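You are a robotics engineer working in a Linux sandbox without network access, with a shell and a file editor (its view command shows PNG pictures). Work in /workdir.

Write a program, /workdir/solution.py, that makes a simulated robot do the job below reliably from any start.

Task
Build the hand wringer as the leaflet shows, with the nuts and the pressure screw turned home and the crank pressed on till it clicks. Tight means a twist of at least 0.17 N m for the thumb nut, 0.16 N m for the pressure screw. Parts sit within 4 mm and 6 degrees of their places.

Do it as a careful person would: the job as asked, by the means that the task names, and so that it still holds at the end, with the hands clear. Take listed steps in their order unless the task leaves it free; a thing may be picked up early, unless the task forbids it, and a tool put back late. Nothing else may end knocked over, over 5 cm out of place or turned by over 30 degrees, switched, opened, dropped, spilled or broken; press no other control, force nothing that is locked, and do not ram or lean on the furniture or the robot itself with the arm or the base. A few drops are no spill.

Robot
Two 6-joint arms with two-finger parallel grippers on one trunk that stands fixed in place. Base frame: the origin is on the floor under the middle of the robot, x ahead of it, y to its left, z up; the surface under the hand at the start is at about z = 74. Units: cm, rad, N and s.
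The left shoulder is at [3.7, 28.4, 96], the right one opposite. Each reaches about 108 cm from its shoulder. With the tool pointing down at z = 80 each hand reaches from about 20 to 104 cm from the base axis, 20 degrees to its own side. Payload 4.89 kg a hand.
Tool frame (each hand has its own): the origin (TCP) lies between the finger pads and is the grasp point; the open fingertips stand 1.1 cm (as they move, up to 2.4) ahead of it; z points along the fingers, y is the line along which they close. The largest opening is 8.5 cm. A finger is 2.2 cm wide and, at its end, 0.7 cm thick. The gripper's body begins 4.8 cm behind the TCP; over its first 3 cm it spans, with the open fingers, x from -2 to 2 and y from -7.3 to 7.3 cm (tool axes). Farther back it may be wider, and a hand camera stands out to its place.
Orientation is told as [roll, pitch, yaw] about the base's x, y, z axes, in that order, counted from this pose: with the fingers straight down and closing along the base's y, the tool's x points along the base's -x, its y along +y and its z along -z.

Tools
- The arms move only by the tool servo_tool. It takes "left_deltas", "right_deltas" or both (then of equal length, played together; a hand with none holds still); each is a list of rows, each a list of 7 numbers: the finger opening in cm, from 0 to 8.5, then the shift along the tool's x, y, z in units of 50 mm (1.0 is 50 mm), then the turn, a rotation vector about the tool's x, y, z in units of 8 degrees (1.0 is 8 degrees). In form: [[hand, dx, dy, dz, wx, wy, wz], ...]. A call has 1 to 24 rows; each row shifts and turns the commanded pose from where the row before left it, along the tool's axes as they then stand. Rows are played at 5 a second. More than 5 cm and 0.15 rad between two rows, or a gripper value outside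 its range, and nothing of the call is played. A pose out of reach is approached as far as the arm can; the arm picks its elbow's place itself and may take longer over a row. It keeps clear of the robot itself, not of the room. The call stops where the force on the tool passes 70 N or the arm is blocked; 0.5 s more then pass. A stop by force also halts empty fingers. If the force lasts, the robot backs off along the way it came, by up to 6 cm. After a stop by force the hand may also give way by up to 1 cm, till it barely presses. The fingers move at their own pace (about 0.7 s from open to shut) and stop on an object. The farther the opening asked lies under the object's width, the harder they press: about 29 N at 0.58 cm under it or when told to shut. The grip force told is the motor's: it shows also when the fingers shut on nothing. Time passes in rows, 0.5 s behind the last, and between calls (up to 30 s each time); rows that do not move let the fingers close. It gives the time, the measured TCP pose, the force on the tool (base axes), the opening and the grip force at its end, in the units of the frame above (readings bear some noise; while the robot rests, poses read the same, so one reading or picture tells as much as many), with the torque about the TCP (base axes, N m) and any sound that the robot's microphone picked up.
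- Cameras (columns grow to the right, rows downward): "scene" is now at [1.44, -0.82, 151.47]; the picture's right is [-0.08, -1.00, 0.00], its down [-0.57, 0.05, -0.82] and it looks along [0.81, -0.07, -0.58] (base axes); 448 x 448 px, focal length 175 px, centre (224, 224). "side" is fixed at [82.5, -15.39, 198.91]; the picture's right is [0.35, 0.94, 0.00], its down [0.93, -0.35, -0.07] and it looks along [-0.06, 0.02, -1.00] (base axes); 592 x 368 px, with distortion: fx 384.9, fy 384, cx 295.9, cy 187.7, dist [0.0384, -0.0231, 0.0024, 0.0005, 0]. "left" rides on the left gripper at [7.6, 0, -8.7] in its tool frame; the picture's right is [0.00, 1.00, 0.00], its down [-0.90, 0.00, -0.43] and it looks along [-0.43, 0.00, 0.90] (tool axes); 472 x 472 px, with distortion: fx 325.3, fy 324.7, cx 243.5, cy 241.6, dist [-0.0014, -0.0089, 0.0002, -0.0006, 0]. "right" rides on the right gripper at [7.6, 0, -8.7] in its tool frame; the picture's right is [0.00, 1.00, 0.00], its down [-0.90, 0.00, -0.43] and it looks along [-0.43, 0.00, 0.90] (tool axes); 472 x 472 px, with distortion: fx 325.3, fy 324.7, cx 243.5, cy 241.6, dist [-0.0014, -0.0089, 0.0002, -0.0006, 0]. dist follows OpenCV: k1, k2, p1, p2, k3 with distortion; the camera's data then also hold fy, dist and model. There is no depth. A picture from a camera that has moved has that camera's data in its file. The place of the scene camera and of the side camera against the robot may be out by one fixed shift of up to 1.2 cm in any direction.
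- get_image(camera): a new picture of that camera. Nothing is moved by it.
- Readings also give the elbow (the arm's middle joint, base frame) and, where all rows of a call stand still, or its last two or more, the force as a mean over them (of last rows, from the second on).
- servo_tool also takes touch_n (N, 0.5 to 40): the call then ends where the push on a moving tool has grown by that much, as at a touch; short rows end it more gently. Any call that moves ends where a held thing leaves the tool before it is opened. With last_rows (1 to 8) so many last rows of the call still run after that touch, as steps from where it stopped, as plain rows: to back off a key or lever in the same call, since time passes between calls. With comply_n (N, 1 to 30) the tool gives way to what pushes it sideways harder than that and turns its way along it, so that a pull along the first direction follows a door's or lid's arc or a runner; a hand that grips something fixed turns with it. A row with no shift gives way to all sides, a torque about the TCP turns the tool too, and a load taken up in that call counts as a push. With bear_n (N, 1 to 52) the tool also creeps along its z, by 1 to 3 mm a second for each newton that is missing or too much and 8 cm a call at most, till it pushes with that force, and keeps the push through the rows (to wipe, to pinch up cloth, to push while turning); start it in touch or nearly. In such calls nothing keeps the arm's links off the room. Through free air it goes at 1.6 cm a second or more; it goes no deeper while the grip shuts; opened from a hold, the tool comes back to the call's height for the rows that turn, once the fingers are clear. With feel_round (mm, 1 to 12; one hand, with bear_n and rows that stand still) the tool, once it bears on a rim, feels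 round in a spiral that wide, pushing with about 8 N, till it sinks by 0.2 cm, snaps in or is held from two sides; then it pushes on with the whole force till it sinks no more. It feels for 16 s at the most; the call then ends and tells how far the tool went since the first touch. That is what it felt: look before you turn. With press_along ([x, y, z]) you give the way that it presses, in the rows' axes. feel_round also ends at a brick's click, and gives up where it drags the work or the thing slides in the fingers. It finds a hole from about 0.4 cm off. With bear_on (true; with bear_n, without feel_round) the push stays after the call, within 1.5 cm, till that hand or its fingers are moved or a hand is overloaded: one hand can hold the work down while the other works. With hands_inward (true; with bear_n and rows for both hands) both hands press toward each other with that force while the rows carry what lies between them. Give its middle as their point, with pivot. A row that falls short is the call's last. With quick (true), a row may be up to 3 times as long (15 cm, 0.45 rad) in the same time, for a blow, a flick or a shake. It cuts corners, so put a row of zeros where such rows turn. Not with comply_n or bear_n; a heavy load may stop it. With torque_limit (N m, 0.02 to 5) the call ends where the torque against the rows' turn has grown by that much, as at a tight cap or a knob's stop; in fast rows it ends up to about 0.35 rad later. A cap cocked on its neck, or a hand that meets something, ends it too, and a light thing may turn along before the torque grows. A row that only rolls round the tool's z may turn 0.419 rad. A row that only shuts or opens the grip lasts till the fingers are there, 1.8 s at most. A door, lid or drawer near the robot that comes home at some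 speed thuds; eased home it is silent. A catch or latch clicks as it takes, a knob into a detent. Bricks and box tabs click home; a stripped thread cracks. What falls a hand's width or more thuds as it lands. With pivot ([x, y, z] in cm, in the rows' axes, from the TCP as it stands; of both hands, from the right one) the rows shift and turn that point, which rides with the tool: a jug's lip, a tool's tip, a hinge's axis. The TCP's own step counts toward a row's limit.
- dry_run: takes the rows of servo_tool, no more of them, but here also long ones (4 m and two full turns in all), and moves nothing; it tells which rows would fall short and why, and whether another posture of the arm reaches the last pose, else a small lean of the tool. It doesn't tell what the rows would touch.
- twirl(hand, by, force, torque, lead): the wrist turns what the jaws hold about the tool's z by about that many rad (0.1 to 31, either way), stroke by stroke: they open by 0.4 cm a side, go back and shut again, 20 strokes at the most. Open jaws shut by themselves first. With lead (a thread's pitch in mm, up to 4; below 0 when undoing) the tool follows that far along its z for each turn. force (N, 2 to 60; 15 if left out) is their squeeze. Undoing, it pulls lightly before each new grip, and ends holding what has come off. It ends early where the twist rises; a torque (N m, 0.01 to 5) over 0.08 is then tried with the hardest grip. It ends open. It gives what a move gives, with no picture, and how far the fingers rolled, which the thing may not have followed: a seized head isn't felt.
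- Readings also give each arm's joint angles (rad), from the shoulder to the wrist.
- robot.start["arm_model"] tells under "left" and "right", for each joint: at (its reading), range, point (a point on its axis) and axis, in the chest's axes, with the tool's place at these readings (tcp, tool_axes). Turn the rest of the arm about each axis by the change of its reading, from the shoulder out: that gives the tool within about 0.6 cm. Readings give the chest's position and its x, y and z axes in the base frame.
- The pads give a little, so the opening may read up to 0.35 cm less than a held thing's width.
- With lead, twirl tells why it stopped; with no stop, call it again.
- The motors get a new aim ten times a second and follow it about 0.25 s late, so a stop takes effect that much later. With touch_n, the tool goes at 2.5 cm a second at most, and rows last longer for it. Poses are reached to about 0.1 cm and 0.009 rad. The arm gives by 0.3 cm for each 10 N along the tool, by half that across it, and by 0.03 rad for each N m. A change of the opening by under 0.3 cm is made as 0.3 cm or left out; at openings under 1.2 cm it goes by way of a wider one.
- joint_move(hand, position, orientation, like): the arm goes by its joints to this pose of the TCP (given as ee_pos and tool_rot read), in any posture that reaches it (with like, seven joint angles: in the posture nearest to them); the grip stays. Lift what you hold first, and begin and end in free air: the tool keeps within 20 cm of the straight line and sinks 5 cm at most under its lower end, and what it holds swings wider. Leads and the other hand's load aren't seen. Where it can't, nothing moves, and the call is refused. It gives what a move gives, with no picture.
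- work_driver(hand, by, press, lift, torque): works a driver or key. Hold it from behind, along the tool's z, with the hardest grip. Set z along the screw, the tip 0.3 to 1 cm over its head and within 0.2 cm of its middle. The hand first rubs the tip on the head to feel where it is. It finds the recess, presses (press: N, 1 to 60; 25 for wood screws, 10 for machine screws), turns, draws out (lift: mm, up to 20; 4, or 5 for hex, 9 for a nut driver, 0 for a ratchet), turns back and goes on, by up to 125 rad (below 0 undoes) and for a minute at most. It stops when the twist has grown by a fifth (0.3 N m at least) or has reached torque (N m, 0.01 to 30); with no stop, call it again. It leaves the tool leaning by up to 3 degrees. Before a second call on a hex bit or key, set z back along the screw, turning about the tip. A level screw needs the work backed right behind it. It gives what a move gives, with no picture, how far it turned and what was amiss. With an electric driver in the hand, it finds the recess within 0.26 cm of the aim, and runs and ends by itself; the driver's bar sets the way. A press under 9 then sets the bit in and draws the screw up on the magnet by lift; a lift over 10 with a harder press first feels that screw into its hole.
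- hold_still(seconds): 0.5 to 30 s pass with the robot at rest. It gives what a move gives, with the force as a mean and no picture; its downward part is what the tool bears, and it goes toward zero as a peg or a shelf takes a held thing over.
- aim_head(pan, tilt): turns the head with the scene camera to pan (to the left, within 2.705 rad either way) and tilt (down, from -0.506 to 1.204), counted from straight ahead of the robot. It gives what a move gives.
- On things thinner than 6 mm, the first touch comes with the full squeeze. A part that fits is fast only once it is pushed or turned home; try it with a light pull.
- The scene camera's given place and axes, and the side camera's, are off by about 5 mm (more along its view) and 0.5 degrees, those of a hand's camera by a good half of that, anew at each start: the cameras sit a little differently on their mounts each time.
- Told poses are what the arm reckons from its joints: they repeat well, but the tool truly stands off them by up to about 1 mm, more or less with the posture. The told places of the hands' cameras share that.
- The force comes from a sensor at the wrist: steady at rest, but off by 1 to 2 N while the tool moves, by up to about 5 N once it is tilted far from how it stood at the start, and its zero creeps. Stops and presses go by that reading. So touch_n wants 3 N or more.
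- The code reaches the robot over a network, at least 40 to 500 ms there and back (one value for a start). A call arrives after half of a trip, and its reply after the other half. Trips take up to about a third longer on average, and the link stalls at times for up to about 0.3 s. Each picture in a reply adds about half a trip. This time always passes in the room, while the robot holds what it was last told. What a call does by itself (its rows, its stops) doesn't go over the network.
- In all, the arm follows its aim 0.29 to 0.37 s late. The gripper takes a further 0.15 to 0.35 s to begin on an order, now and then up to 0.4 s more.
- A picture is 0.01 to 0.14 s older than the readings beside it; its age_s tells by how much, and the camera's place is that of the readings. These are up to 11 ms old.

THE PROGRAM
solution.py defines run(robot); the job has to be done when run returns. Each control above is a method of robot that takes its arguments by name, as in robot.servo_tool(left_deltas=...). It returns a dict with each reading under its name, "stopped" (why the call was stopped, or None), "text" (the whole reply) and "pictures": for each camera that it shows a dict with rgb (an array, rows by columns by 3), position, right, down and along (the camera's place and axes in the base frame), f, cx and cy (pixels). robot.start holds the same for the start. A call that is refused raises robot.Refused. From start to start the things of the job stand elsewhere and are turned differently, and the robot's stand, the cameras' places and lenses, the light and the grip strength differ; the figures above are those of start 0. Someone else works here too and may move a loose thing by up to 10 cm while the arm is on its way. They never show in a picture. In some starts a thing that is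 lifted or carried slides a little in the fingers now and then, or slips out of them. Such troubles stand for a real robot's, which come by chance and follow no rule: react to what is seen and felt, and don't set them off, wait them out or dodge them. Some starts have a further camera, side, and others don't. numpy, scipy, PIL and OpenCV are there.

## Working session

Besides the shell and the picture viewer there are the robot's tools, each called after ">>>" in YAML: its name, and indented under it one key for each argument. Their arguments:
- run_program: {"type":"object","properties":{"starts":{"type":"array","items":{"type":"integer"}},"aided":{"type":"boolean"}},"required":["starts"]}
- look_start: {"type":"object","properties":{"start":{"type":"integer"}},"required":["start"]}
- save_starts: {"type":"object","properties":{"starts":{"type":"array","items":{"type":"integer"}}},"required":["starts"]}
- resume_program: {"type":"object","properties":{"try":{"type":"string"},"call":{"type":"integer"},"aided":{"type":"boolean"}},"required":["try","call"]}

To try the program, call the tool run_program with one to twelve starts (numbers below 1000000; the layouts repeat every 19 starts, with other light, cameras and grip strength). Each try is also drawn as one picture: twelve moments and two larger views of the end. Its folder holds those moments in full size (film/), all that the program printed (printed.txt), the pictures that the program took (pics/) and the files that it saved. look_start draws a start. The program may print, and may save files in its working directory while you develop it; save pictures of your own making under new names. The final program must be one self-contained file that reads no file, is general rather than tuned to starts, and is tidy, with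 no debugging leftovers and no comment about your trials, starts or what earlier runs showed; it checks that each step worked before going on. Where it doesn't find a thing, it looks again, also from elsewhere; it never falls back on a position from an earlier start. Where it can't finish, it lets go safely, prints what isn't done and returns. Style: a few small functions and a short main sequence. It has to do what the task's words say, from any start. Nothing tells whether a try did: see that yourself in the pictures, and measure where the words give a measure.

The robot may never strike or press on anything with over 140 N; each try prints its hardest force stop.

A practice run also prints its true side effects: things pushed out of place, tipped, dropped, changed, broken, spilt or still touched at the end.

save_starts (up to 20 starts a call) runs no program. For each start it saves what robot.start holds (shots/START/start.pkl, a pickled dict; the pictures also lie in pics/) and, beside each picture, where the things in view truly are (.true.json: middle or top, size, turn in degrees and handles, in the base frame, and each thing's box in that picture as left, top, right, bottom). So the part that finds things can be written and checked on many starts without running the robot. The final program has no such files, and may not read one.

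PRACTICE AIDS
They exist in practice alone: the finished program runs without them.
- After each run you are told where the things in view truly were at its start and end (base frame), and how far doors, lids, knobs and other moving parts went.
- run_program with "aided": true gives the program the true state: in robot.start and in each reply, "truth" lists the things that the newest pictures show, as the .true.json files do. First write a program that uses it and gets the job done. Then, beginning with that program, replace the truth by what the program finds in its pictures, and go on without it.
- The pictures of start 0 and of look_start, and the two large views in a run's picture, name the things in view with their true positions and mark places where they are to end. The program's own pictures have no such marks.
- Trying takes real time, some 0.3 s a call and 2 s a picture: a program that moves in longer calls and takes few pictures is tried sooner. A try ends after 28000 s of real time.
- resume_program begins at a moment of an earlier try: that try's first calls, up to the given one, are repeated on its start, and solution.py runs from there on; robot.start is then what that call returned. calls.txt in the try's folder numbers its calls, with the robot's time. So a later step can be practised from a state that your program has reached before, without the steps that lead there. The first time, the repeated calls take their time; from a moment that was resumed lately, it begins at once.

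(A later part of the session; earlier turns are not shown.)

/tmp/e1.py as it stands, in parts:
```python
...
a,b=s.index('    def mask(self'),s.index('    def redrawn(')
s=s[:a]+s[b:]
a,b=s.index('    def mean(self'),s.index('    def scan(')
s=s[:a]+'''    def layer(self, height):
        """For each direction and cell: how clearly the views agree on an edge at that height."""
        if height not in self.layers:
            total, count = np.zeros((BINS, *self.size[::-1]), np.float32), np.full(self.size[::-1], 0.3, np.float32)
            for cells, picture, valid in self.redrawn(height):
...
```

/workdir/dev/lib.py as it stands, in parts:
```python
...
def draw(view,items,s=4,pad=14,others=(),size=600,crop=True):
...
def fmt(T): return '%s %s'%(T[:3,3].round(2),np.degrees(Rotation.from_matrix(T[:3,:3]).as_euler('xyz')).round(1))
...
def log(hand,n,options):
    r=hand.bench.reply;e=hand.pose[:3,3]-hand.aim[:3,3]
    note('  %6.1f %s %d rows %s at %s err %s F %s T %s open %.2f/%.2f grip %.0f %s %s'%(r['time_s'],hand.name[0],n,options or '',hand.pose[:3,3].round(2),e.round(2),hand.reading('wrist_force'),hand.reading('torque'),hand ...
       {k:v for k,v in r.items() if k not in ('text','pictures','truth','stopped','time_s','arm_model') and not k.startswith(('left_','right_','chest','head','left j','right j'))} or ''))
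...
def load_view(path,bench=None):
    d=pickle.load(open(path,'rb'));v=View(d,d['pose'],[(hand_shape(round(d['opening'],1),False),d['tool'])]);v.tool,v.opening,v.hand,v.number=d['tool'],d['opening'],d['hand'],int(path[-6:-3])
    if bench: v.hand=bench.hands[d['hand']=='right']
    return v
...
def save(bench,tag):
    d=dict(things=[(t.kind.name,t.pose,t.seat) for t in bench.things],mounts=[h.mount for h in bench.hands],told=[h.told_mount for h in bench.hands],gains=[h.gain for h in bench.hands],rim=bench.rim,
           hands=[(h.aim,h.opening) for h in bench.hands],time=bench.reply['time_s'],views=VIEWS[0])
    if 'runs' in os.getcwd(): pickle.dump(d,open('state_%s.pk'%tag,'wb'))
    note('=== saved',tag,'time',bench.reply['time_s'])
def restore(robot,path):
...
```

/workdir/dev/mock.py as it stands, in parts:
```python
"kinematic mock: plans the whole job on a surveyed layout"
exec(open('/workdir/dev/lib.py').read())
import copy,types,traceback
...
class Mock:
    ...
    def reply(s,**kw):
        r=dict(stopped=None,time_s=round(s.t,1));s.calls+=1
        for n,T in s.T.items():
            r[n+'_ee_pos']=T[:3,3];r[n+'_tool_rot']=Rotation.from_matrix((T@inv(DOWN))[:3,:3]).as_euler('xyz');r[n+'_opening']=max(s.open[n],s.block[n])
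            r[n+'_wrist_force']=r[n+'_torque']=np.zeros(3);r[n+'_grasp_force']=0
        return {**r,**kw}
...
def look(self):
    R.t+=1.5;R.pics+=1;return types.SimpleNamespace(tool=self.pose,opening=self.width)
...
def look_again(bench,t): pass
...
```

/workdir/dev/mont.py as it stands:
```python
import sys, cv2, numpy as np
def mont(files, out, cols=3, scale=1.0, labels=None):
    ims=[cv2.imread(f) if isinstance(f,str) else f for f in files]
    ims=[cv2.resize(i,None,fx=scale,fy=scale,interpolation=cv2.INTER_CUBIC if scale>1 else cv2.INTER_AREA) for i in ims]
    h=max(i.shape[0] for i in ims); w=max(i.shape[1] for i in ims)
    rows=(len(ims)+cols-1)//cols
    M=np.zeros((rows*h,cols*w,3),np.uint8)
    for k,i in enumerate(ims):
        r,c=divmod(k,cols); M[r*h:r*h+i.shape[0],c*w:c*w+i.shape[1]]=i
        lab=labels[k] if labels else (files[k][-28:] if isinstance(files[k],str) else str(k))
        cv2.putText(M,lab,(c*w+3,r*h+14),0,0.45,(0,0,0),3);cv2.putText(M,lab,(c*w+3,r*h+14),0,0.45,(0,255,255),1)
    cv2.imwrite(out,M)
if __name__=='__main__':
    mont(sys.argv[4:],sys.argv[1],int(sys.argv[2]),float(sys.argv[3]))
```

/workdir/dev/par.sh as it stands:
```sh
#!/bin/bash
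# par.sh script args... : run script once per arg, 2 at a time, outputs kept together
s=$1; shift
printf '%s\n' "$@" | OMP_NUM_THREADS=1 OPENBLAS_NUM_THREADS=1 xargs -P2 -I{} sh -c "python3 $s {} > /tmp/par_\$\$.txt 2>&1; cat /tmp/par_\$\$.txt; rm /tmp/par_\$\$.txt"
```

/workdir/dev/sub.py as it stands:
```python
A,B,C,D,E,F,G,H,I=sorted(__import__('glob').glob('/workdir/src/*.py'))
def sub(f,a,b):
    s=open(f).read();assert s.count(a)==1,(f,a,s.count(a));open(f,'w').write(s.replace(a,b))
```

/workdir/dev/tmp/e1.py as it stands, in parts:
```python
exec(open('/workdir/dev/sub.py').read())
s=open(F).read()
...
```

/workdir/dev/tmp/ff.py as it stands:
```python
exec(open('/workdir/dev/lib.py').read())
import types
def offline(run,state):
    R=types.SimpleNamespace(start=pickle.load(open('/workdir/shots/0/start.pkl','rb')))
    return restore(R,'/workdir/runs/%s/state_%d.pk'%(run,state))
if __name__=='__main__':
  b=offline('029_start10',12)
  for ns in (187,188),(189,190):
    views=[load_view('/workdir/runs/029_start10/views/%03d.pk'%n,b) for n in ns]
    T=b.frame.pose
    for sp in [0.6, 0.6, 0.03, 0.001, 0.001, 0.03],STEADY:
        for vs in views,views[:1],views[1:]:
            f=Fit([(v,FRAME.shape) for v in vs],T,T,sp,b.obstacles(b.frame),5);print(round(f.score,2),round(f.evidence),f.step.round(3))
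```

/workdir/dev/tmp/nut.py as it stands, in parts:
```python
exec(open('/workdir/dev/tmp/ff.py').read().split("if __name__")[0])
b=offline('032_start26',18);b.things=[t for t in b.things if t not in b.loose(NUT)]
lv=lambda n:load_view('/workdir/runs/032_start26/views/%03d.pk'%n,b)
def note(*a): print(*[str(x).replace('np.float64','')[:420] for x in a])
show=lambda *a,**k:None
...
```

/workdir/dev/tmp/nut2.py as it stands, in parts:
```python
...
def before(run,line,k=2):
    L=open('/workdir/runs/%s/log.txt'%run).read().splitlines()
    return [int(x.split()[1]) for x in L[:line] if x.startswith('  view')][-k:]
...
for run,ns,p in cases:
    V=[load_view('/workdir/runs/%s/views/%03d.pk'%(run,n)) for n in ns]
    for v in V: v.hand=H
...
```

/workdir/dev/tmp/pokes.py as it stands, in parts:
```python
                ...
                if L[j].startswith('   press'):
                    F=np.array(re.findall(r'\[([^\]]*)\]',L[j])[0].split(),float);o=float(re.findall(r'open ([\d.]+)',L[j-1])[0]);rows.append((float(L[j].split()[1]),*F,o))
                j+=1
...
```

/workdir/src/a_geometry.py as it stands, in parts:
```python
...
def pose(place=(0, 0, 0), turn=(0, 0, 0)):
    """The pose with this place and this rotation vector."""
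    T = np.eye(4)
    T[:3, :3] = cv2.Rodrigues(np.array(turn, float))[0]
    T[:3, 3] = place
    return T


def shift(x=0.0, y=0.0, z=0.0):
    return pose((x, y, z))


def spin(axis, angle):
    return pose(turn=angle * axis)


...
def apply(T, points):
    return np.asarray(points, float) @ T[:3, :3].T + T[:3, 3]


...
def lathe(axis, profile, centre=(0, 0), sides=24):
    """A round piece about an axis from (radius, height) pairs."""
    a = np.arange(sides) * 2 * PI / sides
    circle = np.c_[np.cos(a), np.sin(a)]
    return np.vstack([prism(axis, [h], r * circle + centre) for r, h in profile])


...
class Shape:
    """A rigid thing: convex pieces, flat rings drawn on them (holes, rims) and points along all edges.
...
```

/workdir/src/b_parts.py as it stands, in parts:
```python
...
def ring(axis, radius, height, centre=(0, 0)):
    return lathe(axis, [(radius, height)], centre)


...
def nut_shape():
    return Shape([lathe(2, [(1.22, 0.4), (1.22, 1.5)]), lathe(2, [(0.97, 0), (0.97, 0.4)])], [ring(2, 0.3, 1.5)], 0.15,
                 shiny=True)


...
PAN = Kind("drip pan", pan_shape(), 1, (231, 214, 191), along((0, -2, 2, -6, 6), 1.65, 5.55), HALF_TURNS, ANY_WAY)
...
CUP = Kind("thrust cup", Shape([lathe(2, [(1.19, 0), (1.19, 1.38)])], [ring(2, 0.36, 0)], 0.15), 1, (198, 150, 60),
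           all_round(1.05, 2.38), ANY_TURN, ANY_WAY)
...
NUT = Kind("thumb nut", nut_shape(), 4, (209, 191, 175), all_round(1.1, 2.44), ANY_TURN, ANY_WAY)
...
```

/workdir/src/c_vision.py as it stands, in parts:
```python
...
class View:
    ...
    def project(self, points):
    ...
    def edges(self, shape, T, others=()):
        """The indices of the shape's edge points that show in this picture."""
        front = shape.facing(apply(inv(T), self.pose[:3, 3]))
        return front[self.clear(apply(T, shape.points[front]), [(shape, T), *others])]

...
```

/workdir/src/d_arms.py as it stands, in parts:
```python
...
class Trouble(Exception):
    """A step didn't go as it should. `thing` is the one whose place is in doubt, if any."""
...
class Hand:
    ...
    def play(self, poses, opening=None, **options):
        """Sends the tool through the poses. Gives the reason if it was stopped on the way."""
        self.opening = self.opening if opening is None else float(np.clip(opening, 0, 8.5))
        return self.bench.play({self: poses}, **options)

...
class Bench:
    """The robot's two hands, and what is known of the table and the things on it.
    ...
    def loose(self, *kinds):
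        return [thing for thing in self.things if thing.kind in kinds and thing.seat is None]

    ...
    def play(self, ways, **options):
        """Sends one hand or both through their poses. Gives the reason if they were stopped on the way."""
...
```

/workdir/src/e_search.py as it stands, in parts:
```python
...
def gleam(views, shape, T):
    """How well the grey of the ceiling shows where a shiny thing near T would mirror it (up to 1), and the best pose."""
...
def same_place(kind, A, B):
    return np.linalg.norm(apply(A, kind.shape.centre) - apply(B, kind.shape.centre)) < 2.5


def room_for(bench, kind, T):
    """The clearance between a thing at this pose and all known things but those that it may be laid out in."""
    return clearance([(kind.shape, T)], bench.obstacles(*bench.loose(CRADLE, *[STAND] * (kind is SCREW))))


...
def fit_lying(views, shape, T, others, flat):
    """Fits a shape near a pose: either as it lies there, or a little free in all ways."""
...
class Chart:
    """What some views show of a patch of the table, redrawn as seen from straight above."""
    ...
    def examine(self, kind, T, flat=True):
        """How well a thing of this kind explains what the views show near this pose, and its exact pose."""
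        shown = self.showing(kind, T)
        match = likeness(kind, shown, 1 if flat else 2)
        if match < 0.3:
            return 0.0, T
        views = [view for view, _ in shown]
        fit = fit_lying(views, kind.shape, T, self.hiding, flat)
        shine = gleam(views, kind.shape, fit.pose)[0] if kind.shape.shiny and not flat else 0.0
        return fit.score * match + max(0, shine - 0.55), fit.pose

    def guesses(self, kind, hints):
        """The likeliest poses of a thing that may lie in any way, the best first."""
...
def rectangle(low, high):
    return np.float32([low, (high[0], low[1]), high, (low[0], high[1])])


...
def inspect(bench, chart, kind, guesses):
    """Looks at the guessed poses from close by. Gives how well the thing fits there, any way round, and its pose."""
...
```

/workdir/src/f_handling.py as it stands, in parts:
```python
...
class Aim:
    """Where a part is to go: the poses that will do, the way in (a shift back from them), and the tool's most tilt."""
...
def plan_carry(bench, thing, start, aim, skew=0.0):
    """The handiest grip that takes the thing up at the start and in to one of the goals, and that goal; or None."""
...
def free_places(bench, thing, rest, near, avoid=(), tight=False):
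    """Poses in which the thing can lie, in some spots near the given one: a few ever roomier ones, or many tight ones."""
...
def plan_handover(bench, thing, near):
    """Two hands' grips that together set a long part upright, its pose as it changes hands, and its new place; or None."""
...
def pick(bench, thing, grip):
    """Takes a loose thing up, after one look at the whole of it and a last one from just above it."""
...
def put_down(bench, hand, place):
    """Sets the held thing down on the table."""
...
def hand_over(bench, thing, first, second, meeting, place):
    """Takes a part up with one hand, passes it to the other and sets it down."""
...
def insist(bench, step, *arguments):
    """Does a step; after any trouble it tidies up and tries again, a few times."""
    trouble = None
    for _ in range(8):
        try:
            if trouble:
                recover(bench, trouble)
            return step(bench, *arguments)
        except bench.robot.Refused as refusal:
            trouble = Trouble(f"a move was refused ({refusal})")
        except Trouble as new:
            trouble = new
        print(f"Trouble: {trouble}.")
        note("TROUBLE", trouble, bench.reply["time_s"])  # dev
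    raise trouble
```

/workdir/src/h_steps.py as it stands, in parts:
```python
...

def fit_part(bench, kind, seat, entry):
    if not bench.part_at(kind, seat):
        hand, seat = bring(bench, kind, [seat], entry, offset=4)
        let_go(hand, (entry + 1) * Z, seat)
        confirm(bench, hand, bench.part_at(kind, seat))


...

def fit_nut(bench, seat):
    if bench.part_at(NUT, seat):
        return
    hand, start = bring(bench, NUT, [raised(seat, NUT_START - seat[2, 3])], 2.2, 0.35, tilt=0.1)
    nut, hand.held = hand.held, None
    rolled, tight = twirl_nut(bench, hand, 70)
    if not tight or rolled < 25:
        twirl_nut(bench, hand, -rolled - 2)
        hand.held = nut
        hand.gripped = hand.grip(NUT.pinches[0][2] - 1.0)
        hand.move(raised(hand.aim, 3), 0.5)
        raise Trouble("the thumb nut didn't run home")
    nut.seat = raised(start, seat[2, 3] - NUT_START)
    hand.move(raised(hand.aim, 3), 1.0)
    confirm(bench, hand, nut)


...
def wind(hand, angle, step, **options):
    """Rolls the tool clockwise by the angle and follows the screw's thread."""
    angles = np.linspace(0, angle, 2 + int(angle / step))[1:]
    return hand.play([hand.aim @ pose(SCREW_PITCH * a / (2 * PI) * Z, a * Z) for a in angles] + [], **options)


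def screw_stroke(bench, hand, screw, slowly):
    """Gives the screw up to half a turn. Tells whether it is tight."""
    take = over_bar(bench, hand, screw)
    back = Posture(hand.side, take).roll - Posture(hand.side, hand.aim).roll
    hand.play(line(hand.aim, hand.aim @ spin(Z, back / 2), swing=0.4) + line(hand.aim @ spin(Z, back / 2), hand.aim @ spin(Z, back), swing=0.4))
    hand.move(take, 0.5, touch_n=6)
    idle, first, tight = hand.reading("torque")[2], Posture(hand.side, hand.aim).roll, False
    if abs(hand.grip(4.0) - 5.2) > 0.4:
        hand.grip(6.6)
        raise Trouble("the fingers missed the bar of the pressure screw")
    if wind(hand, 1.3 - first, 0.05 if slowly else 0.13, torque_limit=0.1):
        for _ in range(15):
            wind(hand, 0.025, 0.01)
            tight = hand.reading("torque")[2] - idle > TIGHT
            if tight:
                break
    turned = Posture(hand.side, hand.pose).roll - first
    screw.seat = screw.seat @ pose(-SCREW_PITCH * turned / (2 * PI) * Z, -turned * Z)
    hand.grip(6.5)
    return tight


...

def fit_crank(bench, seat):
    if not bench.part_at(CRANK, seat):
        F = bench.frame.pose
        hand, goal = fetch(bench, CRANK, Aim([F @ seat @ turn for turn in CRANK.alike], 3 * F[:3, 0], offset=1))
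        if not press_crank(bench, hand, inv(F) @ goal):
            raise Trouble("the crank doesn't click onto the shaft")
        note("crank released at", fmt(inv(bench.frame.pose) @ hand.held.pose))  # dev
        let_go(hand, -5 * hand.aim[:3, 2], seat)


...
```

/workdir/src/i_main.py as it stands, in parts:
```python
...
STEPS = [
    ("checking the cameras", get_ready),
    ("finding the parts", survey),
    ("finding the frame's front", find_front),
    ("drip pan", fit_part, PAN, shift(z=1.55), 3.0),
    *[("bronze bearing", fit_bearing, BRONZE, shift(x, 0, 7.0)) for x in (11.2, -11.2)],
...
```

```bash
cd /workdir; cat > dev/tmp/nut3.py <<'E'
exec(open('/workdir/dev/tmp/ff.py').read().split("if __name__")[0])
import re
run,line=sys.argv[1].split(':');line=int(line)
L=open('/workdir/runs/%s/log.txt'%run).read().splitlines()
st=max([int(x.split()[2]) for x in L[:line] if x.startswith('=== saved') and x.split()[2].isdigit()])
p=np.array(re.findall(r'\[([^\]]*)\]',L[line-1])[0].split(),float)
b=offline(run,st);lv=lambda n:load_view('/workdir/runs/%s/views/%03d.pk'%(run,n),b)
g=max(i for i in range(line) if L[i].startswith('guesses'))
V=[lv(int(x.split()[1])) for x in L[:g] if x.startswith('  view')][-4:];C=[lv(int(x.split()[1])) for x in L[:line] if x.startswith('  view')][-2:]
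held=[l for l in L[:line] if l.startswith('sight thumb nut')][-1];q=np.array(re.findall(r'\[([^\]]*)\]',held)[1].split(),float)
b.things.remove(min(b.loose(NUT),key=lambda t:np.linalg.norm(t.pose[:3,3]-q)))
print(run,L[line-1])
def note(*a): print('  ',*[str(x).replace('np.float64','')[:150] for x in a[:9]])
show=lambda *a,**k:None
m=p[:2];ch=Chart(b,V,cv2.intersectConvexConvex(rectangle(m-25,m+25),b.rim)[1][:,0]);G=ch.guesses(NUT,[])
here=[T for T in G if same_place(NUT,T,G[0])];close_views=lambda *a:list(C)
s,T=inspect(b,ch,NUT,here[:8]);print('   =>',round(s,2),fmt(T))
E
dev/par.sh dev/tmp/nut3.py 031_start0:176 031_start1:403 031_start7:410 031_start5:422 032_start19:791 032_start25:882 032_start33:884 032_start37:835 | cut -c1-260; cat dev/exp/drop.py
```

```text
031_start1 found thumb nut [55.63  2.54 75.79] [ 175.    -2.5 -175.9]
   guesses thumb nut [((0.55), '[45.96 22.46 75.73] [-134.6   39.9  148.5]'), ((0.51), '[ 54.7  -13.85  75.05] [ 60.2 -41.8 129.9]'), ((0.41), '[52.17 -3.11 76.64] [174.7 
   close look False 0.0 0 [45.96 22.46 75.73] [-134.6   39.9  148.5] like 0.0 True []
   gleam 0.34 [45.82 23.03 75.22] [90.  0.  0.] 0.24
   => 0.0 [45.96 22.46 75.73] [-134.6   39.9  148.5]
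031_start0 found thumb nut [ 64.   -62.82  75.49] [ 180.    -0.  -164.1]
   guesses thumb nut [((1.02), '[ 63.9  -62.78  73.67] [ -0.8   5.9 -10.6]'), ((0.47), '[ 80.11 -43.05  76.82] [ 93.7  -1.  -86. ]'), ((0.42), '[ 66.81 -39.96  77.01] [134
   close look True 0.44 65 [ 64.02 -62.82  75.48] [-180.     0.    10.2] like 0.69 True [(0.52, 45, [0.1, -0.0, 1.0]), (0.52, 45, [0.1, -0.0, 1.0]), (0.47, 64, [0.1, 0.1, -1.0]), (0.44, 65, [-0.0, -0.0, -1.0]), (0.34, 46, [-0.0, 0.0, 1.0]
   gleam 0.61 [ 64.21 -63.55  75.22] [  90.    0. -165.] 0.91
   => 0.44 [ 64.02 -62.82  75.48] [-180.     0.    10.2]
031_start7 found thumb nut [61.21 35.45 74.79] [ -28.6   25.2 -129.6]
   guesses thumb nut [((0.73), '[54.5  14.58 76.  ] [-30.6 -26.8  24.6]'), ((0.65), '[60.06 12.1  76.77] [-162.2    4.1 -122.4]'), ((0.49), '[61.19 35.32 74.59] [-24.4 -26
   close look True 0.57 20 [53.79 15.46 74.76] [ -0.   -0.  169.8] like 0.58 False [(0.57, 19, [-0.0, 0.0, 1.0]), (0.38, 21, [-0.1, -0.2, -1.0]), (0.3, 21, [-0.8, 0.0, 0.5]), (0.3, 21, [0.8, -0.0, 0.5]), (0.57, 20, [-0.0, 0.0, 1.0]),
   gleam 0.39 [54.74 15.98 76.67] [ 90.   0. -60.] 0.66
   => 0.0 [53.79 15.46 74.76] [ -0.   -0.  169.8]
031_start5 found thumb nut [64.16 32.2  75.14] [   0.    -0.  -179.1]
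   guesses thumb nut [((1.0), '[64.11 32.08 75.14] [-0.1  2.6 46.3]'), ((0.4), '[47.11 17.28 75.35] [  98.3   32.4 -177.5]'), ((0.22), '[42.18 40.11 77.35] [179.  -29.1 17
   close look True 0.72 45 [64.17 32.2  75.13] [-0.   0.  47.6] like 0.92 True [(0.73, 45, [-0.0, -0.0, 1.0]), (0.51, 66, [0.0, -0.0, -1.0]), (0.33, 44, [-0.5, -0.5, 0.7]), (0.4, 37, [0.5, -0.6, 0.6]), (0.4, 38, [-0.5, 0.6, 0.6])
   gleam 0.55 [63.34 31.52 76.67] [ 90.   0. 135.] 0.77
   => 0.72 [64.17 32.2  75.13] [-0.   0.  47.6]
032_start19 found thumb nut [ 63.   -39.73  73.95] [ -0.    0.  -59.3]
   guesses thumb nut [((1.23), '[ 61.57 -52.54  75.38] [  3.1   7.1 -10.2]'), ((1.07), '[ 62.84 -39.75  73.91] [ -3.4   6.3 -11.4]'), ((0.24), '[ 74.48 -57.12  75.86] [-13
   close look False 0.33 52 [ 61.2  -52.89  75.15] [ 5.9  7.3 44.4] like 0.66 False [(0.26, 71, [-0.1, -0.1, -1.0]), (0.33, 52, [-0.1, 0.1, 1.0]), (0.25, 52, [-0.0, 0.0, 1.0])]
   gleam 0.51 [ 60.43 -52.28  76.67] [90.  0. 90.] 0.7
   => 0.0 [ 61.2  -52.89  75.15] [ 5.9  7.3 44.4]
032_start25 found thumb nut [57.62 -7.52 75.28] [ 172.8   -5.9 -106. ]
   guesses thumb nut [((0.87), '[57.28 -7.54 73.68] [  -5.5   -4.2 -104.6]'), ((0.29), '[66.6   0.96 76.64] [ 90.3  32.7 -90. ]'), ((0.26), '[55.36  2.74 75.18] [88.  -0.1
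   close look False 0.43 61 [57.63 -7.51 75.16] [-177.5    9.3   76.2] like 0.82 True [(0.45, 45, [-0.0, -0.1, 1.0]), (0.43, 61, [-0.2, -0.0, -1.0]), (0.45, 45, [-0.0, -0.1, 1.0]), (0.43, 61, [-0.2, -0.0, -1.0]), (0.36, 46, [-0.0, -0.0,
   gleam 0.63 [56.39 -7.81 75.22] [ 90.   0. 105.] 0.9
   => 0.43 [57.63 -7.51 75.16] [-177.5    9.3   76.2]
032_start33 found thumb nut [67.21 17.84 74.  ] [   0.    -0.  -105.1]
   guesses thumb nut [((0.97), '[67.17 17.68 73.9 ] [  -2.5   -1.8 -104.3]'), ((0.65), '[66.86  5.12 76.45] [-179.6    3.2  102.6]'), ((0.31), '[74.85 12.83 75.18] [ 94.1 
   close look True 0.63 46 [67.21 17.84 74.  ] [-0.   0.  15.7] like 0.99 True [(0.64, 46, [-0.1, -0.0, 1.0]), (0.64, 46, [-0.1, -0.0, 1.0]), (0.45, 65, [0.1, -0.0, -1.0]), (0.63, 46, [-0.0, -0.0, 1.0]), (0.32, 65, [-0.0, 0.0, -1
   gleam 0.7 [66.53 17.16 75.22] [ 90.   0. 135.] 0.93
   => 0.63 [67.21 17.84 74.  ] [-0.   0.  15.7]
032_start37 found thumb nut [50.27 18.62 74.02] [ 0.   0.  48.6]
   guesses thumb nut [((1.18), '[50.13 18.59 73.85] [-0.4  5.  46.3]'), ((0.29), '[62.98 28.76 75.21] [ 90.  -32.8 178.8]'), ((0.27), '[60.61 22.06 74.83] [ 48.3  41.9 151
   close look True 0.68 46 [50.26 18.62 74.01] [ -0.   -0.  -91.4] like 0.99 True [(0.7, 46, [-0.0, 0.0, 1.0]), (0.49, 66, [0.0, -0.0, -1.0]), (0.68, 45, [-0.0, 0.0, 1.0]), (0.36, 65, [0.0, 0.0, -1.0])]
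   gleam 0.7 [49.58 18.09 75.22] [ 90.   0. 135.] 0.94
   => 0.68 [50.26 18.62 74.01] [ -0.   -0.  -91.4]

NUMBER=int(os.getcwd().split('start')[-1]);RNG=np.random.default_rng(NUMBER)
def tell(bench,t,what):
    seen=bench.robot.get_image(camera=bench.last.name).get('truth') or []
    c=apply(t.pose,t.shape.centre)
    near=[(o['centre'],o['yaw'],o['tilt']) for o in seen if o['name'].split()[-1]==t.kind.name.split()[-1] and np.linalg.norm(np.array(o['centre'])-c)<6]
    note('TEST',what,t.kind.name,fmt(t.pose),c.round(1),'truth',near);print(what,t.kind.name,round(bench.reply['time_s']),flush=True)
def only(bench,t):
    "hide the other parts of its kind from fetch"
    for x in bench.loose(t.kind):
        if x is not t: x.seat=inv(bench.frame.pose)@x.pose;x.hidden=True
def unhide(bench):
    for x in bench.things:
        if getattr(x,'hidden',0): x.pose=bench.place_of(x);x.seat=None;x.hidden=False
def lay(bench,kind,k):
    "bring the part to rest k"
    t=bench.loose(kind)[0];rest=kind.rests[k]
    if t.pose[2,:3]@rest[2,:3]>.98 and abs(t.pose[2,3]-74-rest[2,3])<.3: return
    keep=kind.rests
    if kind in (PAN,SPRING,BRIDGE) and k:
        kind.rests=[rest]
        try: plan=plan_handover(bench,t,(55,0))
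        finally: kind.rests=keep
        if not plan: print('no handover');return
        hand_over(bench,t,*plan);bench.last=plan[1].hand
    else:
        aim=Aim(list(free_places(bench,t,rest,t.pose[:2,3])),4*Z)
        hand,goal=fetch(bench,kind,aim);put_down(bench,hand,goal);bench.last=hand
    bench.last.look();tell(bench,bench.loose(kind)[0],'laid %d'%k)
def lose(bench,kind):
    t=bench.loose(kind)[0];t.pose=raised(t.pose,3)@kind.shape.resting(UPRIGHT) if 0 else pose((*t.pose[:2,3]+RNG.uniform(-3,3,2),80))
    look_again(bench,t);tell(bench,bench.loose(kind)[0],'refound')
def toss(bench,kind):
    t=bench.loose(kind)[0];others=bench.obstacles(t)
    grip=next(g for c,g in sorted(grips(bench,kind,t.pose),key=lambda o:o[0]) if g.suits(t,t.pose,others,.3));hand=bench.last=grip.hand
    pick(bench,t,grip)
    for _ in range(400):
        T=pose((RNG.uniform(52,85),hand.side*RNG.uniform(0,45),74+RNG.uniform(7,12)),RNG.uniform(-3,3)*Z)@spin(Y,RNG.uniform(.3,1.2))@spin(X,RNG.uniform(-.4,.4))@DOWN
        if strain(hand,T)<1 and hand.room(T,8.5,others)>2.9: break
    hand.travel(T);hand.held=None;hand.grip(8.5);t.pose=hand.pose@hand.hold;note('tossed',fmt(t.pose))
    hand.move(raised(hand.aim,5))
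    try: look_again(bench,t)
    except Trouble: print('LOST',kind.name);raise
    tell(bench,bench.loose(kind)[0],'tossed')
def guard(f):
    def step(bench,kind,*a):
        if not bench.loose(kind): raise Trouble('none')
        f(bench,kind,*a)
    return step
def begin(bench,kind):
    unhide(bench);bench.last=bench.hands[0]
    only(bench,min(bench.loose(kind),key=lambda t:t.pose[0,3]))
def turn(kind,k): return [('begin '+kind.name,begin,kind),('lay',lay,kind,k),('lose',lose,kind),('right',lay,kind,0)]
def drop(kind): return [('begin '+kind.name,begin,kind),('toss',toss,kind),('right',lay,kind,0)]
LISTS=[turn(NUT,2)+turn(TOP,3)+drop(CUP),
       turn(CUP,2)+turn(MIDDLE,2)+turn(CRANK,2)+drop(NUT),
       turn(SPRING,2)+turn(BRONZE,3)+drop(TOP)+drop(MIDDLE),
       turn(PAN,2)+turn(BRIDGE,2)+drop(BRONZE)+drop(CRANK),
       drop(SCREW)+drop(NUT)+drop(BOARD)+drop(MIDDLE)+drop(TOP)+drop(SPRING),
       drop(BRIDGE)+drop(PAN)+drop(BRONZE)+drop(CUP)+drop(NUT)+drop(TOP_ROLLER)]
def run(robot):
    import traceback
    bench=Bench(robot);skip=False
    for done,(name,step,*arguments) in enumerate(STEPS[:2]+LISTS[NUMBER%6]):
        if skip and not name.startswith('begin'): continue
        skip=False;note('=====',done,name,'cpu',round(time.process_time()))
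        try: insist(bench,step,*arguments);save(bench,done+1)
        except Trouble: print('NOT DONE',name,done);skip=True
        except Exception: traceback.print_exc(file=sys.stdout);note(traceback.format_exc());skip=True
    print('time',bench.reply['time_s'],'cpu',round(time.process_time()))
```

```bash
cd /workdir; cat > /tmp/p.py <<'E'
exec(open('/workdir/dev/lib.py').read())
def before(run,line,k=2):
    L=open('runs/%s/log.txt'%run).read().splitlines()
    return [int(x.split()[1]) for x in L[:line] if x.startswith('  view')][-k:]
cases=[('031_start0',176,(64,-62.82,74),2),('031_start6',178,(45.94,36.93,74),2),('031_start4',291,(64.89,-37.4,74),2),('032_start33',884,(67.21,17.84,74),0)]
rows=[]
for run,line,p,k in cases:
    V=[load_view('runs/%s/views/%03d.pk'%(run,n)) for n in before(run,line)];r=[]
    fs=[fit_lying(V,NUT.shape,shift(*p)@NUT.rests[j],[],True) for j in (k,2-k)];print(run,[(round(f.score,2),round(f.evidence),f.pose[:3,3].round(2)) for f in fs])
    for v in V:
        for it in fs[0].pose,None:
            im=draw(v,[(NUT.shape,fs[0].pose)],s=9,pad=6,size=300)
            if it is None:
                uv=v.project(apply(fs[0].pose,NUT.shape.points[v.edges(NUT.shape,fs[0].pose)]));lo,hi=(uv.min(0)-6).astype(int),(uv.max(0)+6).astype(int)
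                im=cv2.rotate(v.rgb[lo[1]:hi[1],lo[0]:hi[0],::-1],cv2.ROTATE_180)
            r.append(cv2.resize(im,(280,280),interpolation=cv2.INTER_CUBIC))
    rows.append(np.hstack(r))
cv2.imwrite('/tmp/a.png',np.vstack(rows))
E
python3 /tmp/p.py
```

```text
031_start0 [(np.float64(0.44), 66, array([ 64.01, -62.82,  75.48])), (np.float64(0.33), 46, array([ 63.81, -63.05,  74.01]))]
031_start6 [(np.float64(0.42), 66, array([45.95, 36.94, 75.51])), (np.float64(0.33), 46, array([45.81, 37.02, 73.98]))]
031_start4 [(np.float64(0.44), 66, array([ 64.91, -37.42,  75.49])), (np.float64(0.32), 46, array([ 64.74, -37.19,  74.  ]))]
032_start33 [(np.float64(0.63), 46, array([67.2 , 17.84, 74.  ])), (np.float64(0.31), 65, array([67.42, 17.67, 75.52]))]
```

View /tmp/a.png

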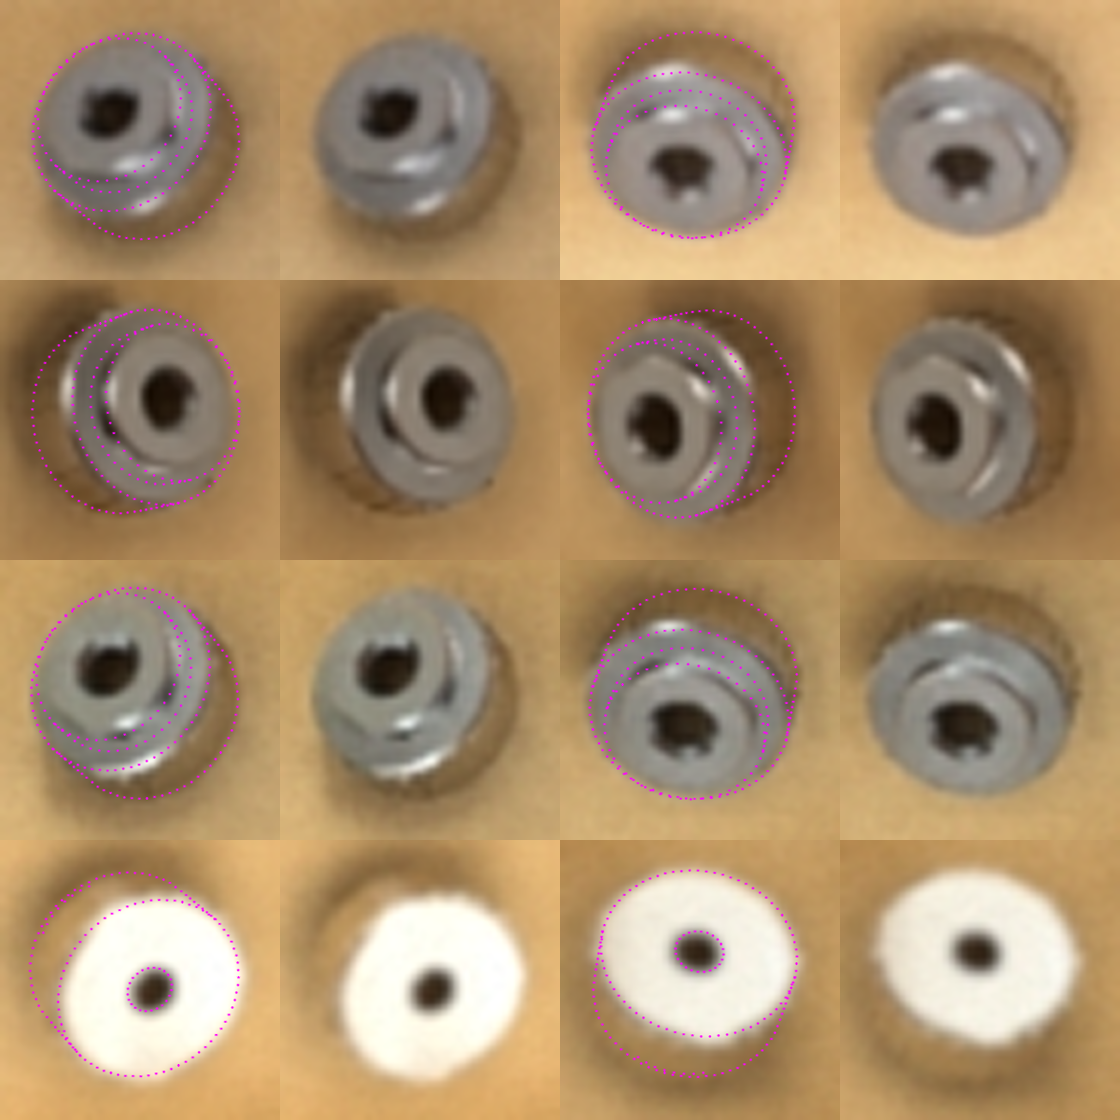

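```bash
cd /workdir; cat > /tmp/e7.py <<'E'
exec(open('/workdir/dev/sub.py').read())
sub(B,'''    return Shape([lathe(2, [(1.22, 0.4), (1.22, 1.5)]), lathe(2, [(0.97, 0), (0.97, 0.4)])], [ring(2, 0.3, 1.5)], 0.15,
                 shiny=True)''','''    return Shape([lathe(2, [(1.22, 0.4), (1.22, 1.5)]), lathe(2, [(0.97, 0), (0.97, 0.4)])],
                 [ring(2, 0.3, 1.5), ring(2, 0.36, 0)], 0.15, shiny=True)''')
sub(E,'''        shine = gleam(views, kind.shape, fit.pose)[0] if kind.shape.shiny and not flat else 0.0
        return fit.score * match + max(0, shine - 0.55), fit.pose
''','''        if kind.shape.shiny and not flat:
            shine, P = gleam(views, kind.shape, fit.pose)
            return fit.score * match + max(0, shine - 0.55) * (room_for(self.bench, kind, P) > -0.8), fit.pose
        return fit.score * match, fit.pose
''')
sub(F,'''        except bench.robot.Refused as refusal:
            trouble = Trouble(f"a move was refused ({refusal})")
        except Trouble as new:
            trouble = new
''','''        except Trouble as new:
            trouble = new
        except Exception as error:
            trouble = Trouble(repr(error))
            note(__import__("traceback").format_exc())  # dev
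''')
sub(H,"for a in angles] + [], **options)","for a in angles], **options)")
sub(H,'''    hand.play(line(hand.aim, hand.aim @ spin(Z, back / 2), swing=0.4) + line(hand.aim @ spin(Z, back / 2), hand.aim @ spin(Z, back), swing=0.4))
''','''    hand.play([hand.aim @ spin(Z, angle) for angle in np.linspace(0, back, 2 + int(abs(back) / 0.4))[1:]])
''')
sub(H,'''def fit_part(bench, kind, seat, entry):
''','''def fit_part(bench, kind, seat, entry):
    """Lowers a part onto its seat from `entry` above it."""
''')
sub(H,'''def fit_nut(bench, seat):
''','''def fit_nut(bench, seat):
    """Sets a thumb nut on its stud and turns it till it is tight."""
''')
sub(H,'''def fit_crank(bench, seat):
''','''def fit_crank(bench, seat):
    """Presses the crank onto the long shaft till it clicks."""
''')
E
python3 /tmp/e7.py; python3 /tmp/p.py
cat > dev/exp/inject.py <<'E'

NUMBER=int(os.getcwd().split('start')[-1]);RNG=np.random.default_rng(NUMBER)
def tell(bench,hand,t,what):
    seen=bench.robot.get_image(camera=hand.name).get('truth') or []
    c=apply(t.pose,t.shape.centre)
    near=[(o['centre'],o['yaw'],o['tilt']) for o in seen if o['name'].split()[-1]==t.kind.name.split()[-1] and np.linalg.norm(np.array(o['centre'])-c)<8]
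    note('TEST',what,t.kind.name,fmt(t.pose),c.round(1),'truth',near)
def lay(bench,kind,k):
    if any(t.pose[2,:3]@kind.rests[k][2,:3]>.95 for t in bench.loose(kind)): return
    t=min(bench.loose(kind),key=lambda t:t.pose[0,3])
    if kind is PAN:
        keep,kind.rests=kind.rests,[kind.rests[k]]
        try: plan=plan_handover(bench,t,(55,0))
        finally: kind.rests=keep
        if not plan: return print('no handover')
        hand_over(bench,t,*plan);hand=plan[1].hand
    else:
        carry=plan_carry(bench,t,t.pose,Aim(list(free_places(bench,t,kind.rests[k],t.pose[:2,3])),4*Z))
        if not carry: return print('no lay')
        hand=carry[0].hand;pick(bench,t,carry[0]);put_down(bench,hand,carry[1])
    hand.look();tell(bench,hand,t,'laid %d'%k);print('laid',kind.name,k)
    t.pose=pose((*t.pose[:2,3]+RNG.uniform(-3,3,2),80));look_again(bench,t);note('TEST refound',fmt(bench.things[-1].pose))
def run(robot):
    import traceback
    bench,done=Bench(robot),0
    extra={0:(16,NUT,1),1:(17,NUT,1),2:(13,CUP,1),3:(19,NUT,1),4:(3,PAN,2),5:(99,0,0)}[NUMBER%6]
    try:
        for _,step,*arguments in STEPS:
            if done==extra[0]: note('===== inject');insist(bench,lay,*extra[1:])
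            note('=====',done,_,'cpu',round(time.process_time()))
            insist(bench,step,*arguments);done+=1;save(bench,done)
        insist(bench,clear_hands)
    except Trouble: print('NOT DONE',STEPS[done][0])
    except Exception: traceback.print_exc(file=sys.stdout);note(traceback.format_exc())
    print('steps',done,'time',bench.reply['time_s'],'cpu',round(time.process_time()))
E
dev/par.sh dev/mock.py 1 3 6 10 14 17
```

```text
031_start0 [(np.float64(0.45), 75, array([ 64.02, -62.82,  75.47])), (np.float64(0.33), 46, array([ 63.81, -63.05,  74.01]))]
031_start6 [(np.float64(0.43), 75, array([45.95, 36.95, 75.5 ])), (np.float64(0.33), 46, array([45.81, 37.02, 73.98]))]
031_start4 [(np.float64(0.45), 75, array([ 64.91, -37.42,  75.48])), (np.float64(0.32), 46, array([ 64.74, -37.19,  74.  ]))]
032_start33 [(np.float64(0.63), 46, array([67.2 , 17.84, 74.  ])), (np.float64(0.28), 74, array([67.41, 17.68, 75.52]))]
layout 1
   crank -80.2
   sim 1766 calls 399 pics 100 cpu 26
layout 3
   frame [ 82.98 -18.44  74.02 [ 72.98 -18.44  74.02 ['thumb nut', 'thumb nut']
   stop thumb nut (0, 0);   stop thumb nut (0, 0);   crank -80.2
   sim 1856 calls 433 pics 108 cpu 29
layout 6
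   frame [ 77.88 -23.98  74.1  [ 75.88 -25.98  74.1  []
   stop thumb nut (0, 0);   slow thumb nut 21
   crank -80.2
   sim 1881 calls 438 pics 105 cpu 45
layout 10
   frame [88.63 -5.77 73.93 [ 72.63 -13.77  73.93 ['thumb nut', 'thumb nut', 'thumb nut', 'thumb nut']
   stop thumb nut (0, 0);   stop thumb nut (0, 0);   stop thumb nut (0, 0);   stop thumb nut (0, 0);   stop pressure screw (-0.4, 0);   slow pressure screw 39
   crank -80.2
   hit (-9, 'leaf spring', 'left', 'unsound', np.float64(80.3), np.float64(1.34))
   sim 2023 calls 502 pics 127 cpu 72
layout 14
   stop bronze bearing (-0.4, 0);   frame [87.08 -6.88 73.98 [ 71.08 -12.88  73.98 ['thumb nut', 'thumb nut', 'crank', 'thumb nut']
   stop thumb nut (0, 0);   stop thumb nut (0, 0);   stop crank (-0.2, 0);   stop thumb nut (0, 0);   stop thumb nut (-0.2, 0);   slow thumb nut 17
   stop pressure screw (-0.8, -0.2);   slow pressure screw 37
   crank -80.2
   sim 2098 calls 518 pics 129 cpu 90
layout 17
   frame [81.38 -4.1  73.99 [ 71.38 -10.1   73.99 ['thumb nut', 'crank']
   stop thumb nut (0, 0);   stop crank (-0.2, 0);   stop pressure screw (0.8, 0);   slow pressure screw 42
   crank -80.2
   sim 1930 calls 450 pics 111 cpu 67
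```

```bash
cd /workdir; ls; wc -l src/*.py; cat dev/exp/inject.py; cat dev/build.py
```

```text
dev
pics
runs
shots
solution.py
src
src_bak_ctx9
start0
   187 src/a_geometry.py
   201 src/b_parts.py
   189 src/c_vision.py
   296 src/d_arms.py
   420 src/e_search.py
   398 src/f_handling.py
    98 src/g_frame.py
   284 src/h_steps.py
    56 src/i_main.py
  2129 total

NUMBER=int(os.getcwd().split('start')[-1]);RNG=np.random.default_rng(NUMBER)
def tell(bench,hand,t,what):
    seen=bench.robot.get_image(camera=hand.name).get('truth') or []
    c=apply(t.pose,t.shape.centre)
    near=[(o['centre'],o['yaw'],o['tilt']) for o in seen if o['name'].split()[-1]==t.kind.name.split()[-1] and np.linalg.norm(np.array(o['centre'])-c)<8]
    note('TEST',what,t.kind.name,fmt(t.pose),c.round(1),'truth',near)
def lay(bench,kind,k):
    if any(t.pose[2,:3]@kind.rests[k][2,:3]>.95 for t in bench.loose(kind)): return
    t=min(bench.loose(kind),key=lambda t:t.pose[0,3])
    if kind is PAN:
        keep,kind.rests=kind.rests,[kind.rests[k]]
        try: plan=plan_handover(bench,t,(55,0))
        finally: kind.rests=keep
        if not plan: return print('no handover')
        hand_over(bench,t,*plan);hand=plan[1].hand
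    else:
        carry=plan_carry(bench,t,t.pose,Aim(list(free_places(bench,t,kind.rests[k],t.pose[:2,3])),4*Z))
        if not carry: return print('no lay')
        hand=carry[0].hand;pick(bench,t,carry[0]);put_down(bench,hand,carry[1])
    hand.look();tell(bench,hand,t,'laid %d'%k);print('laid',kind.name,k)
    t.pose=pose((*t.pose[:2,3]+RNG.uniform(-3,3,2),80));look_again(bench,t);note('TEST refound',fmt(bench.things[-1].pose))
def run(robot):
    import traceback
    bench,done=Bench(robot),0
    extra={0:(16,NUT,1),1:(17,NUT,1),2:(13,CUP,1),3:(19,NUT,1),4:(3,PAN,2),5:(99,0,0)}[NUMBER%6]
    try:
        for _,step,*arguments in STEPS:
            if done==extra[0]: note('===== inject');insist(bench,lay,*extra[1:])
            note('=====',done,_,'cpu',round(time.process_time()))
            insist(bench,step,*arguments);done+=1;save(bench,done)
        insist(bench,clear_hands)
    except Trouble: print('NOT DONE',STEPS[done][0])
    except Exception: traceback.print_exc(file=sys.stdout);note(traceback.format_exc())
    print('steps',done,'time',bench.reply['time_s'],'cpu',round(time.process_time()))
"build.py final | dev [first last [state]]"
import sys,glob,re
if sys.argv[1]=='final':
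    text=''.join(open(f).read() for f in sorted(glob.glob('/workdir/src/*.py')))
    text=''.join(l for l in text.splitlines(True) if not l.rstrip().endswith('# dev'))
    open('/workdir/solution.py','w').write(text);compile(text,'solution.py','exec');print(len(text.splitlines()),'lines')
else:
    # self-contained snapshot, so that src may be edited while it runs
    text=''.join(open(f).read() for f in sorted(glob.glob('/workdir/src/*.py')))
    lib=open('/workdir/dev/lib.py').read()
    lib=''.join(l for l in lib.splitlines(True) if not l.startswith('for _f in'))
    extra=open(sys.argv.pop(2)).read() if sys.argv[1]=='exp' else ''
    first,last=(int(a) for a in (sys.argv[2:4] or (0,99)))
    state=sys.argv[4] if len(sys.argv)>4 else None
    text+='\n'+lib+f'''
def run(robot):
    import traceback
    bench={'restore(robot,%r)'%state if state else 'Bench(robot)'}
    done={first}
    try:
        for _,step,*arguments in STEPS[{first}:{last}]:
            note('=====',done,_,'cpu',round(time.process_time()))
            insist(bench,step,*arguments);done+=1;save(bench,done)
        if {last}>50: insist(bench,clear_hands)
    except Trouble: print('NOT DONE',STEPS[done][0])
    except Exception: traceback.print_exc(file=sys.stdout);note(traceback.format_exc())
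    print('steps',done,'time',bench.reply['time_s'],'cpu',round(time.process_time()))
'''
    text+=extra
    open('/workdir/solution.py','w').write(text);compile(text,'solution.py','exec')
```

```bash
cd /workdir; python3 dev/build.py final; grep -n "note(\|# dev\|truth" solution.py | head; cat src/i_main.py
```

```text
2087 lines


# ---------------------------------------------------------------- the job

def get_ready(bench):
    """Lifts the hands clear of the table, parks them and calibrates their cameras."""
    for hand in bench.hands:
        hand.move(hand.within_reach(raised(hand.aim, max(0, bench.table + 38 - hand.aim[2, 3]))))
        hand.park()
        if not hand.calibrate():
            raise Trouble(f"the {hand.name} camera doesn't make out its fingers")


def clear_hands(bench):
    for hand in bench.hands:
        hand.aim = hand.pose
        if hand.held:
            empty_hand(bench, hand)
    for hand in sorted(bench.hands, key=lambda hand: abs(hand.aim[1, 3])):
        hand.park()


STEPS = [
    ("checking the cameras", get_ready),
    ("finding the parts", survey),
    ("finding the frame's front", find_front),
    ("drip pan", fit_part, PAN, shift(z=1.55), 3.0),
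    *[("bronze bearing", fit_bearing, BRONZE, shift(x, 0, 7.0)) for x in (11.2, -11.2)],
    ("drive roller", fit_part, DRIVE_ROLLER, shift(z=8.8), 12.5),
    *[("middle bearing", fit_bearing, MIDDLE, shift(x, 0, 8.85)) for x in (11.2, -11.2)],
    ("top roller", fit_part, TOP_ROLLER, shift(z=12.65), 9.0),
    *[("top bearing", fit_bearing, TOP, shift(x, 0, 12.7)) for x in (11.2, -11.2)],
    ("leaf spring", fit_part, SPRING, shift(z=14.45), 7.5),
    ("thrust cup", fit_part, CUP, shift(z=17.05), 1.5),
    ("bridge", fit_part, BRIDGE, shift(z=19.2), 3.3),
    ("setting the frame within reach", place_frame),
    *[("thumb nut", fit_nut, seat) for seat in NUT_SEATS],
    ("pressure screw", fit_screw, shift(z=18.43)),
    *[("feed board", fit_board, side) for side in (1, -1)],
    ("crank", fit_crank, shift(15.35, 0, 8.8)),
    ("hanging the crank straight", hang_crank),
]


def run(robot):
    bench, done = Bench(robot), 0
    try:
        for _, step, *arguments in STEPS:
            insist(bench, step, *arguments)
            done += 1
            save(bench, done)  # dev
        print("The wringer is built.")
    except Trouble:
        print("Not done: " + ", ".join(name for name, *_ in STEPS[done:]) + ".")
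    with contextlib.suppress(Trouble):
        insist(bench, clear_hands)
```

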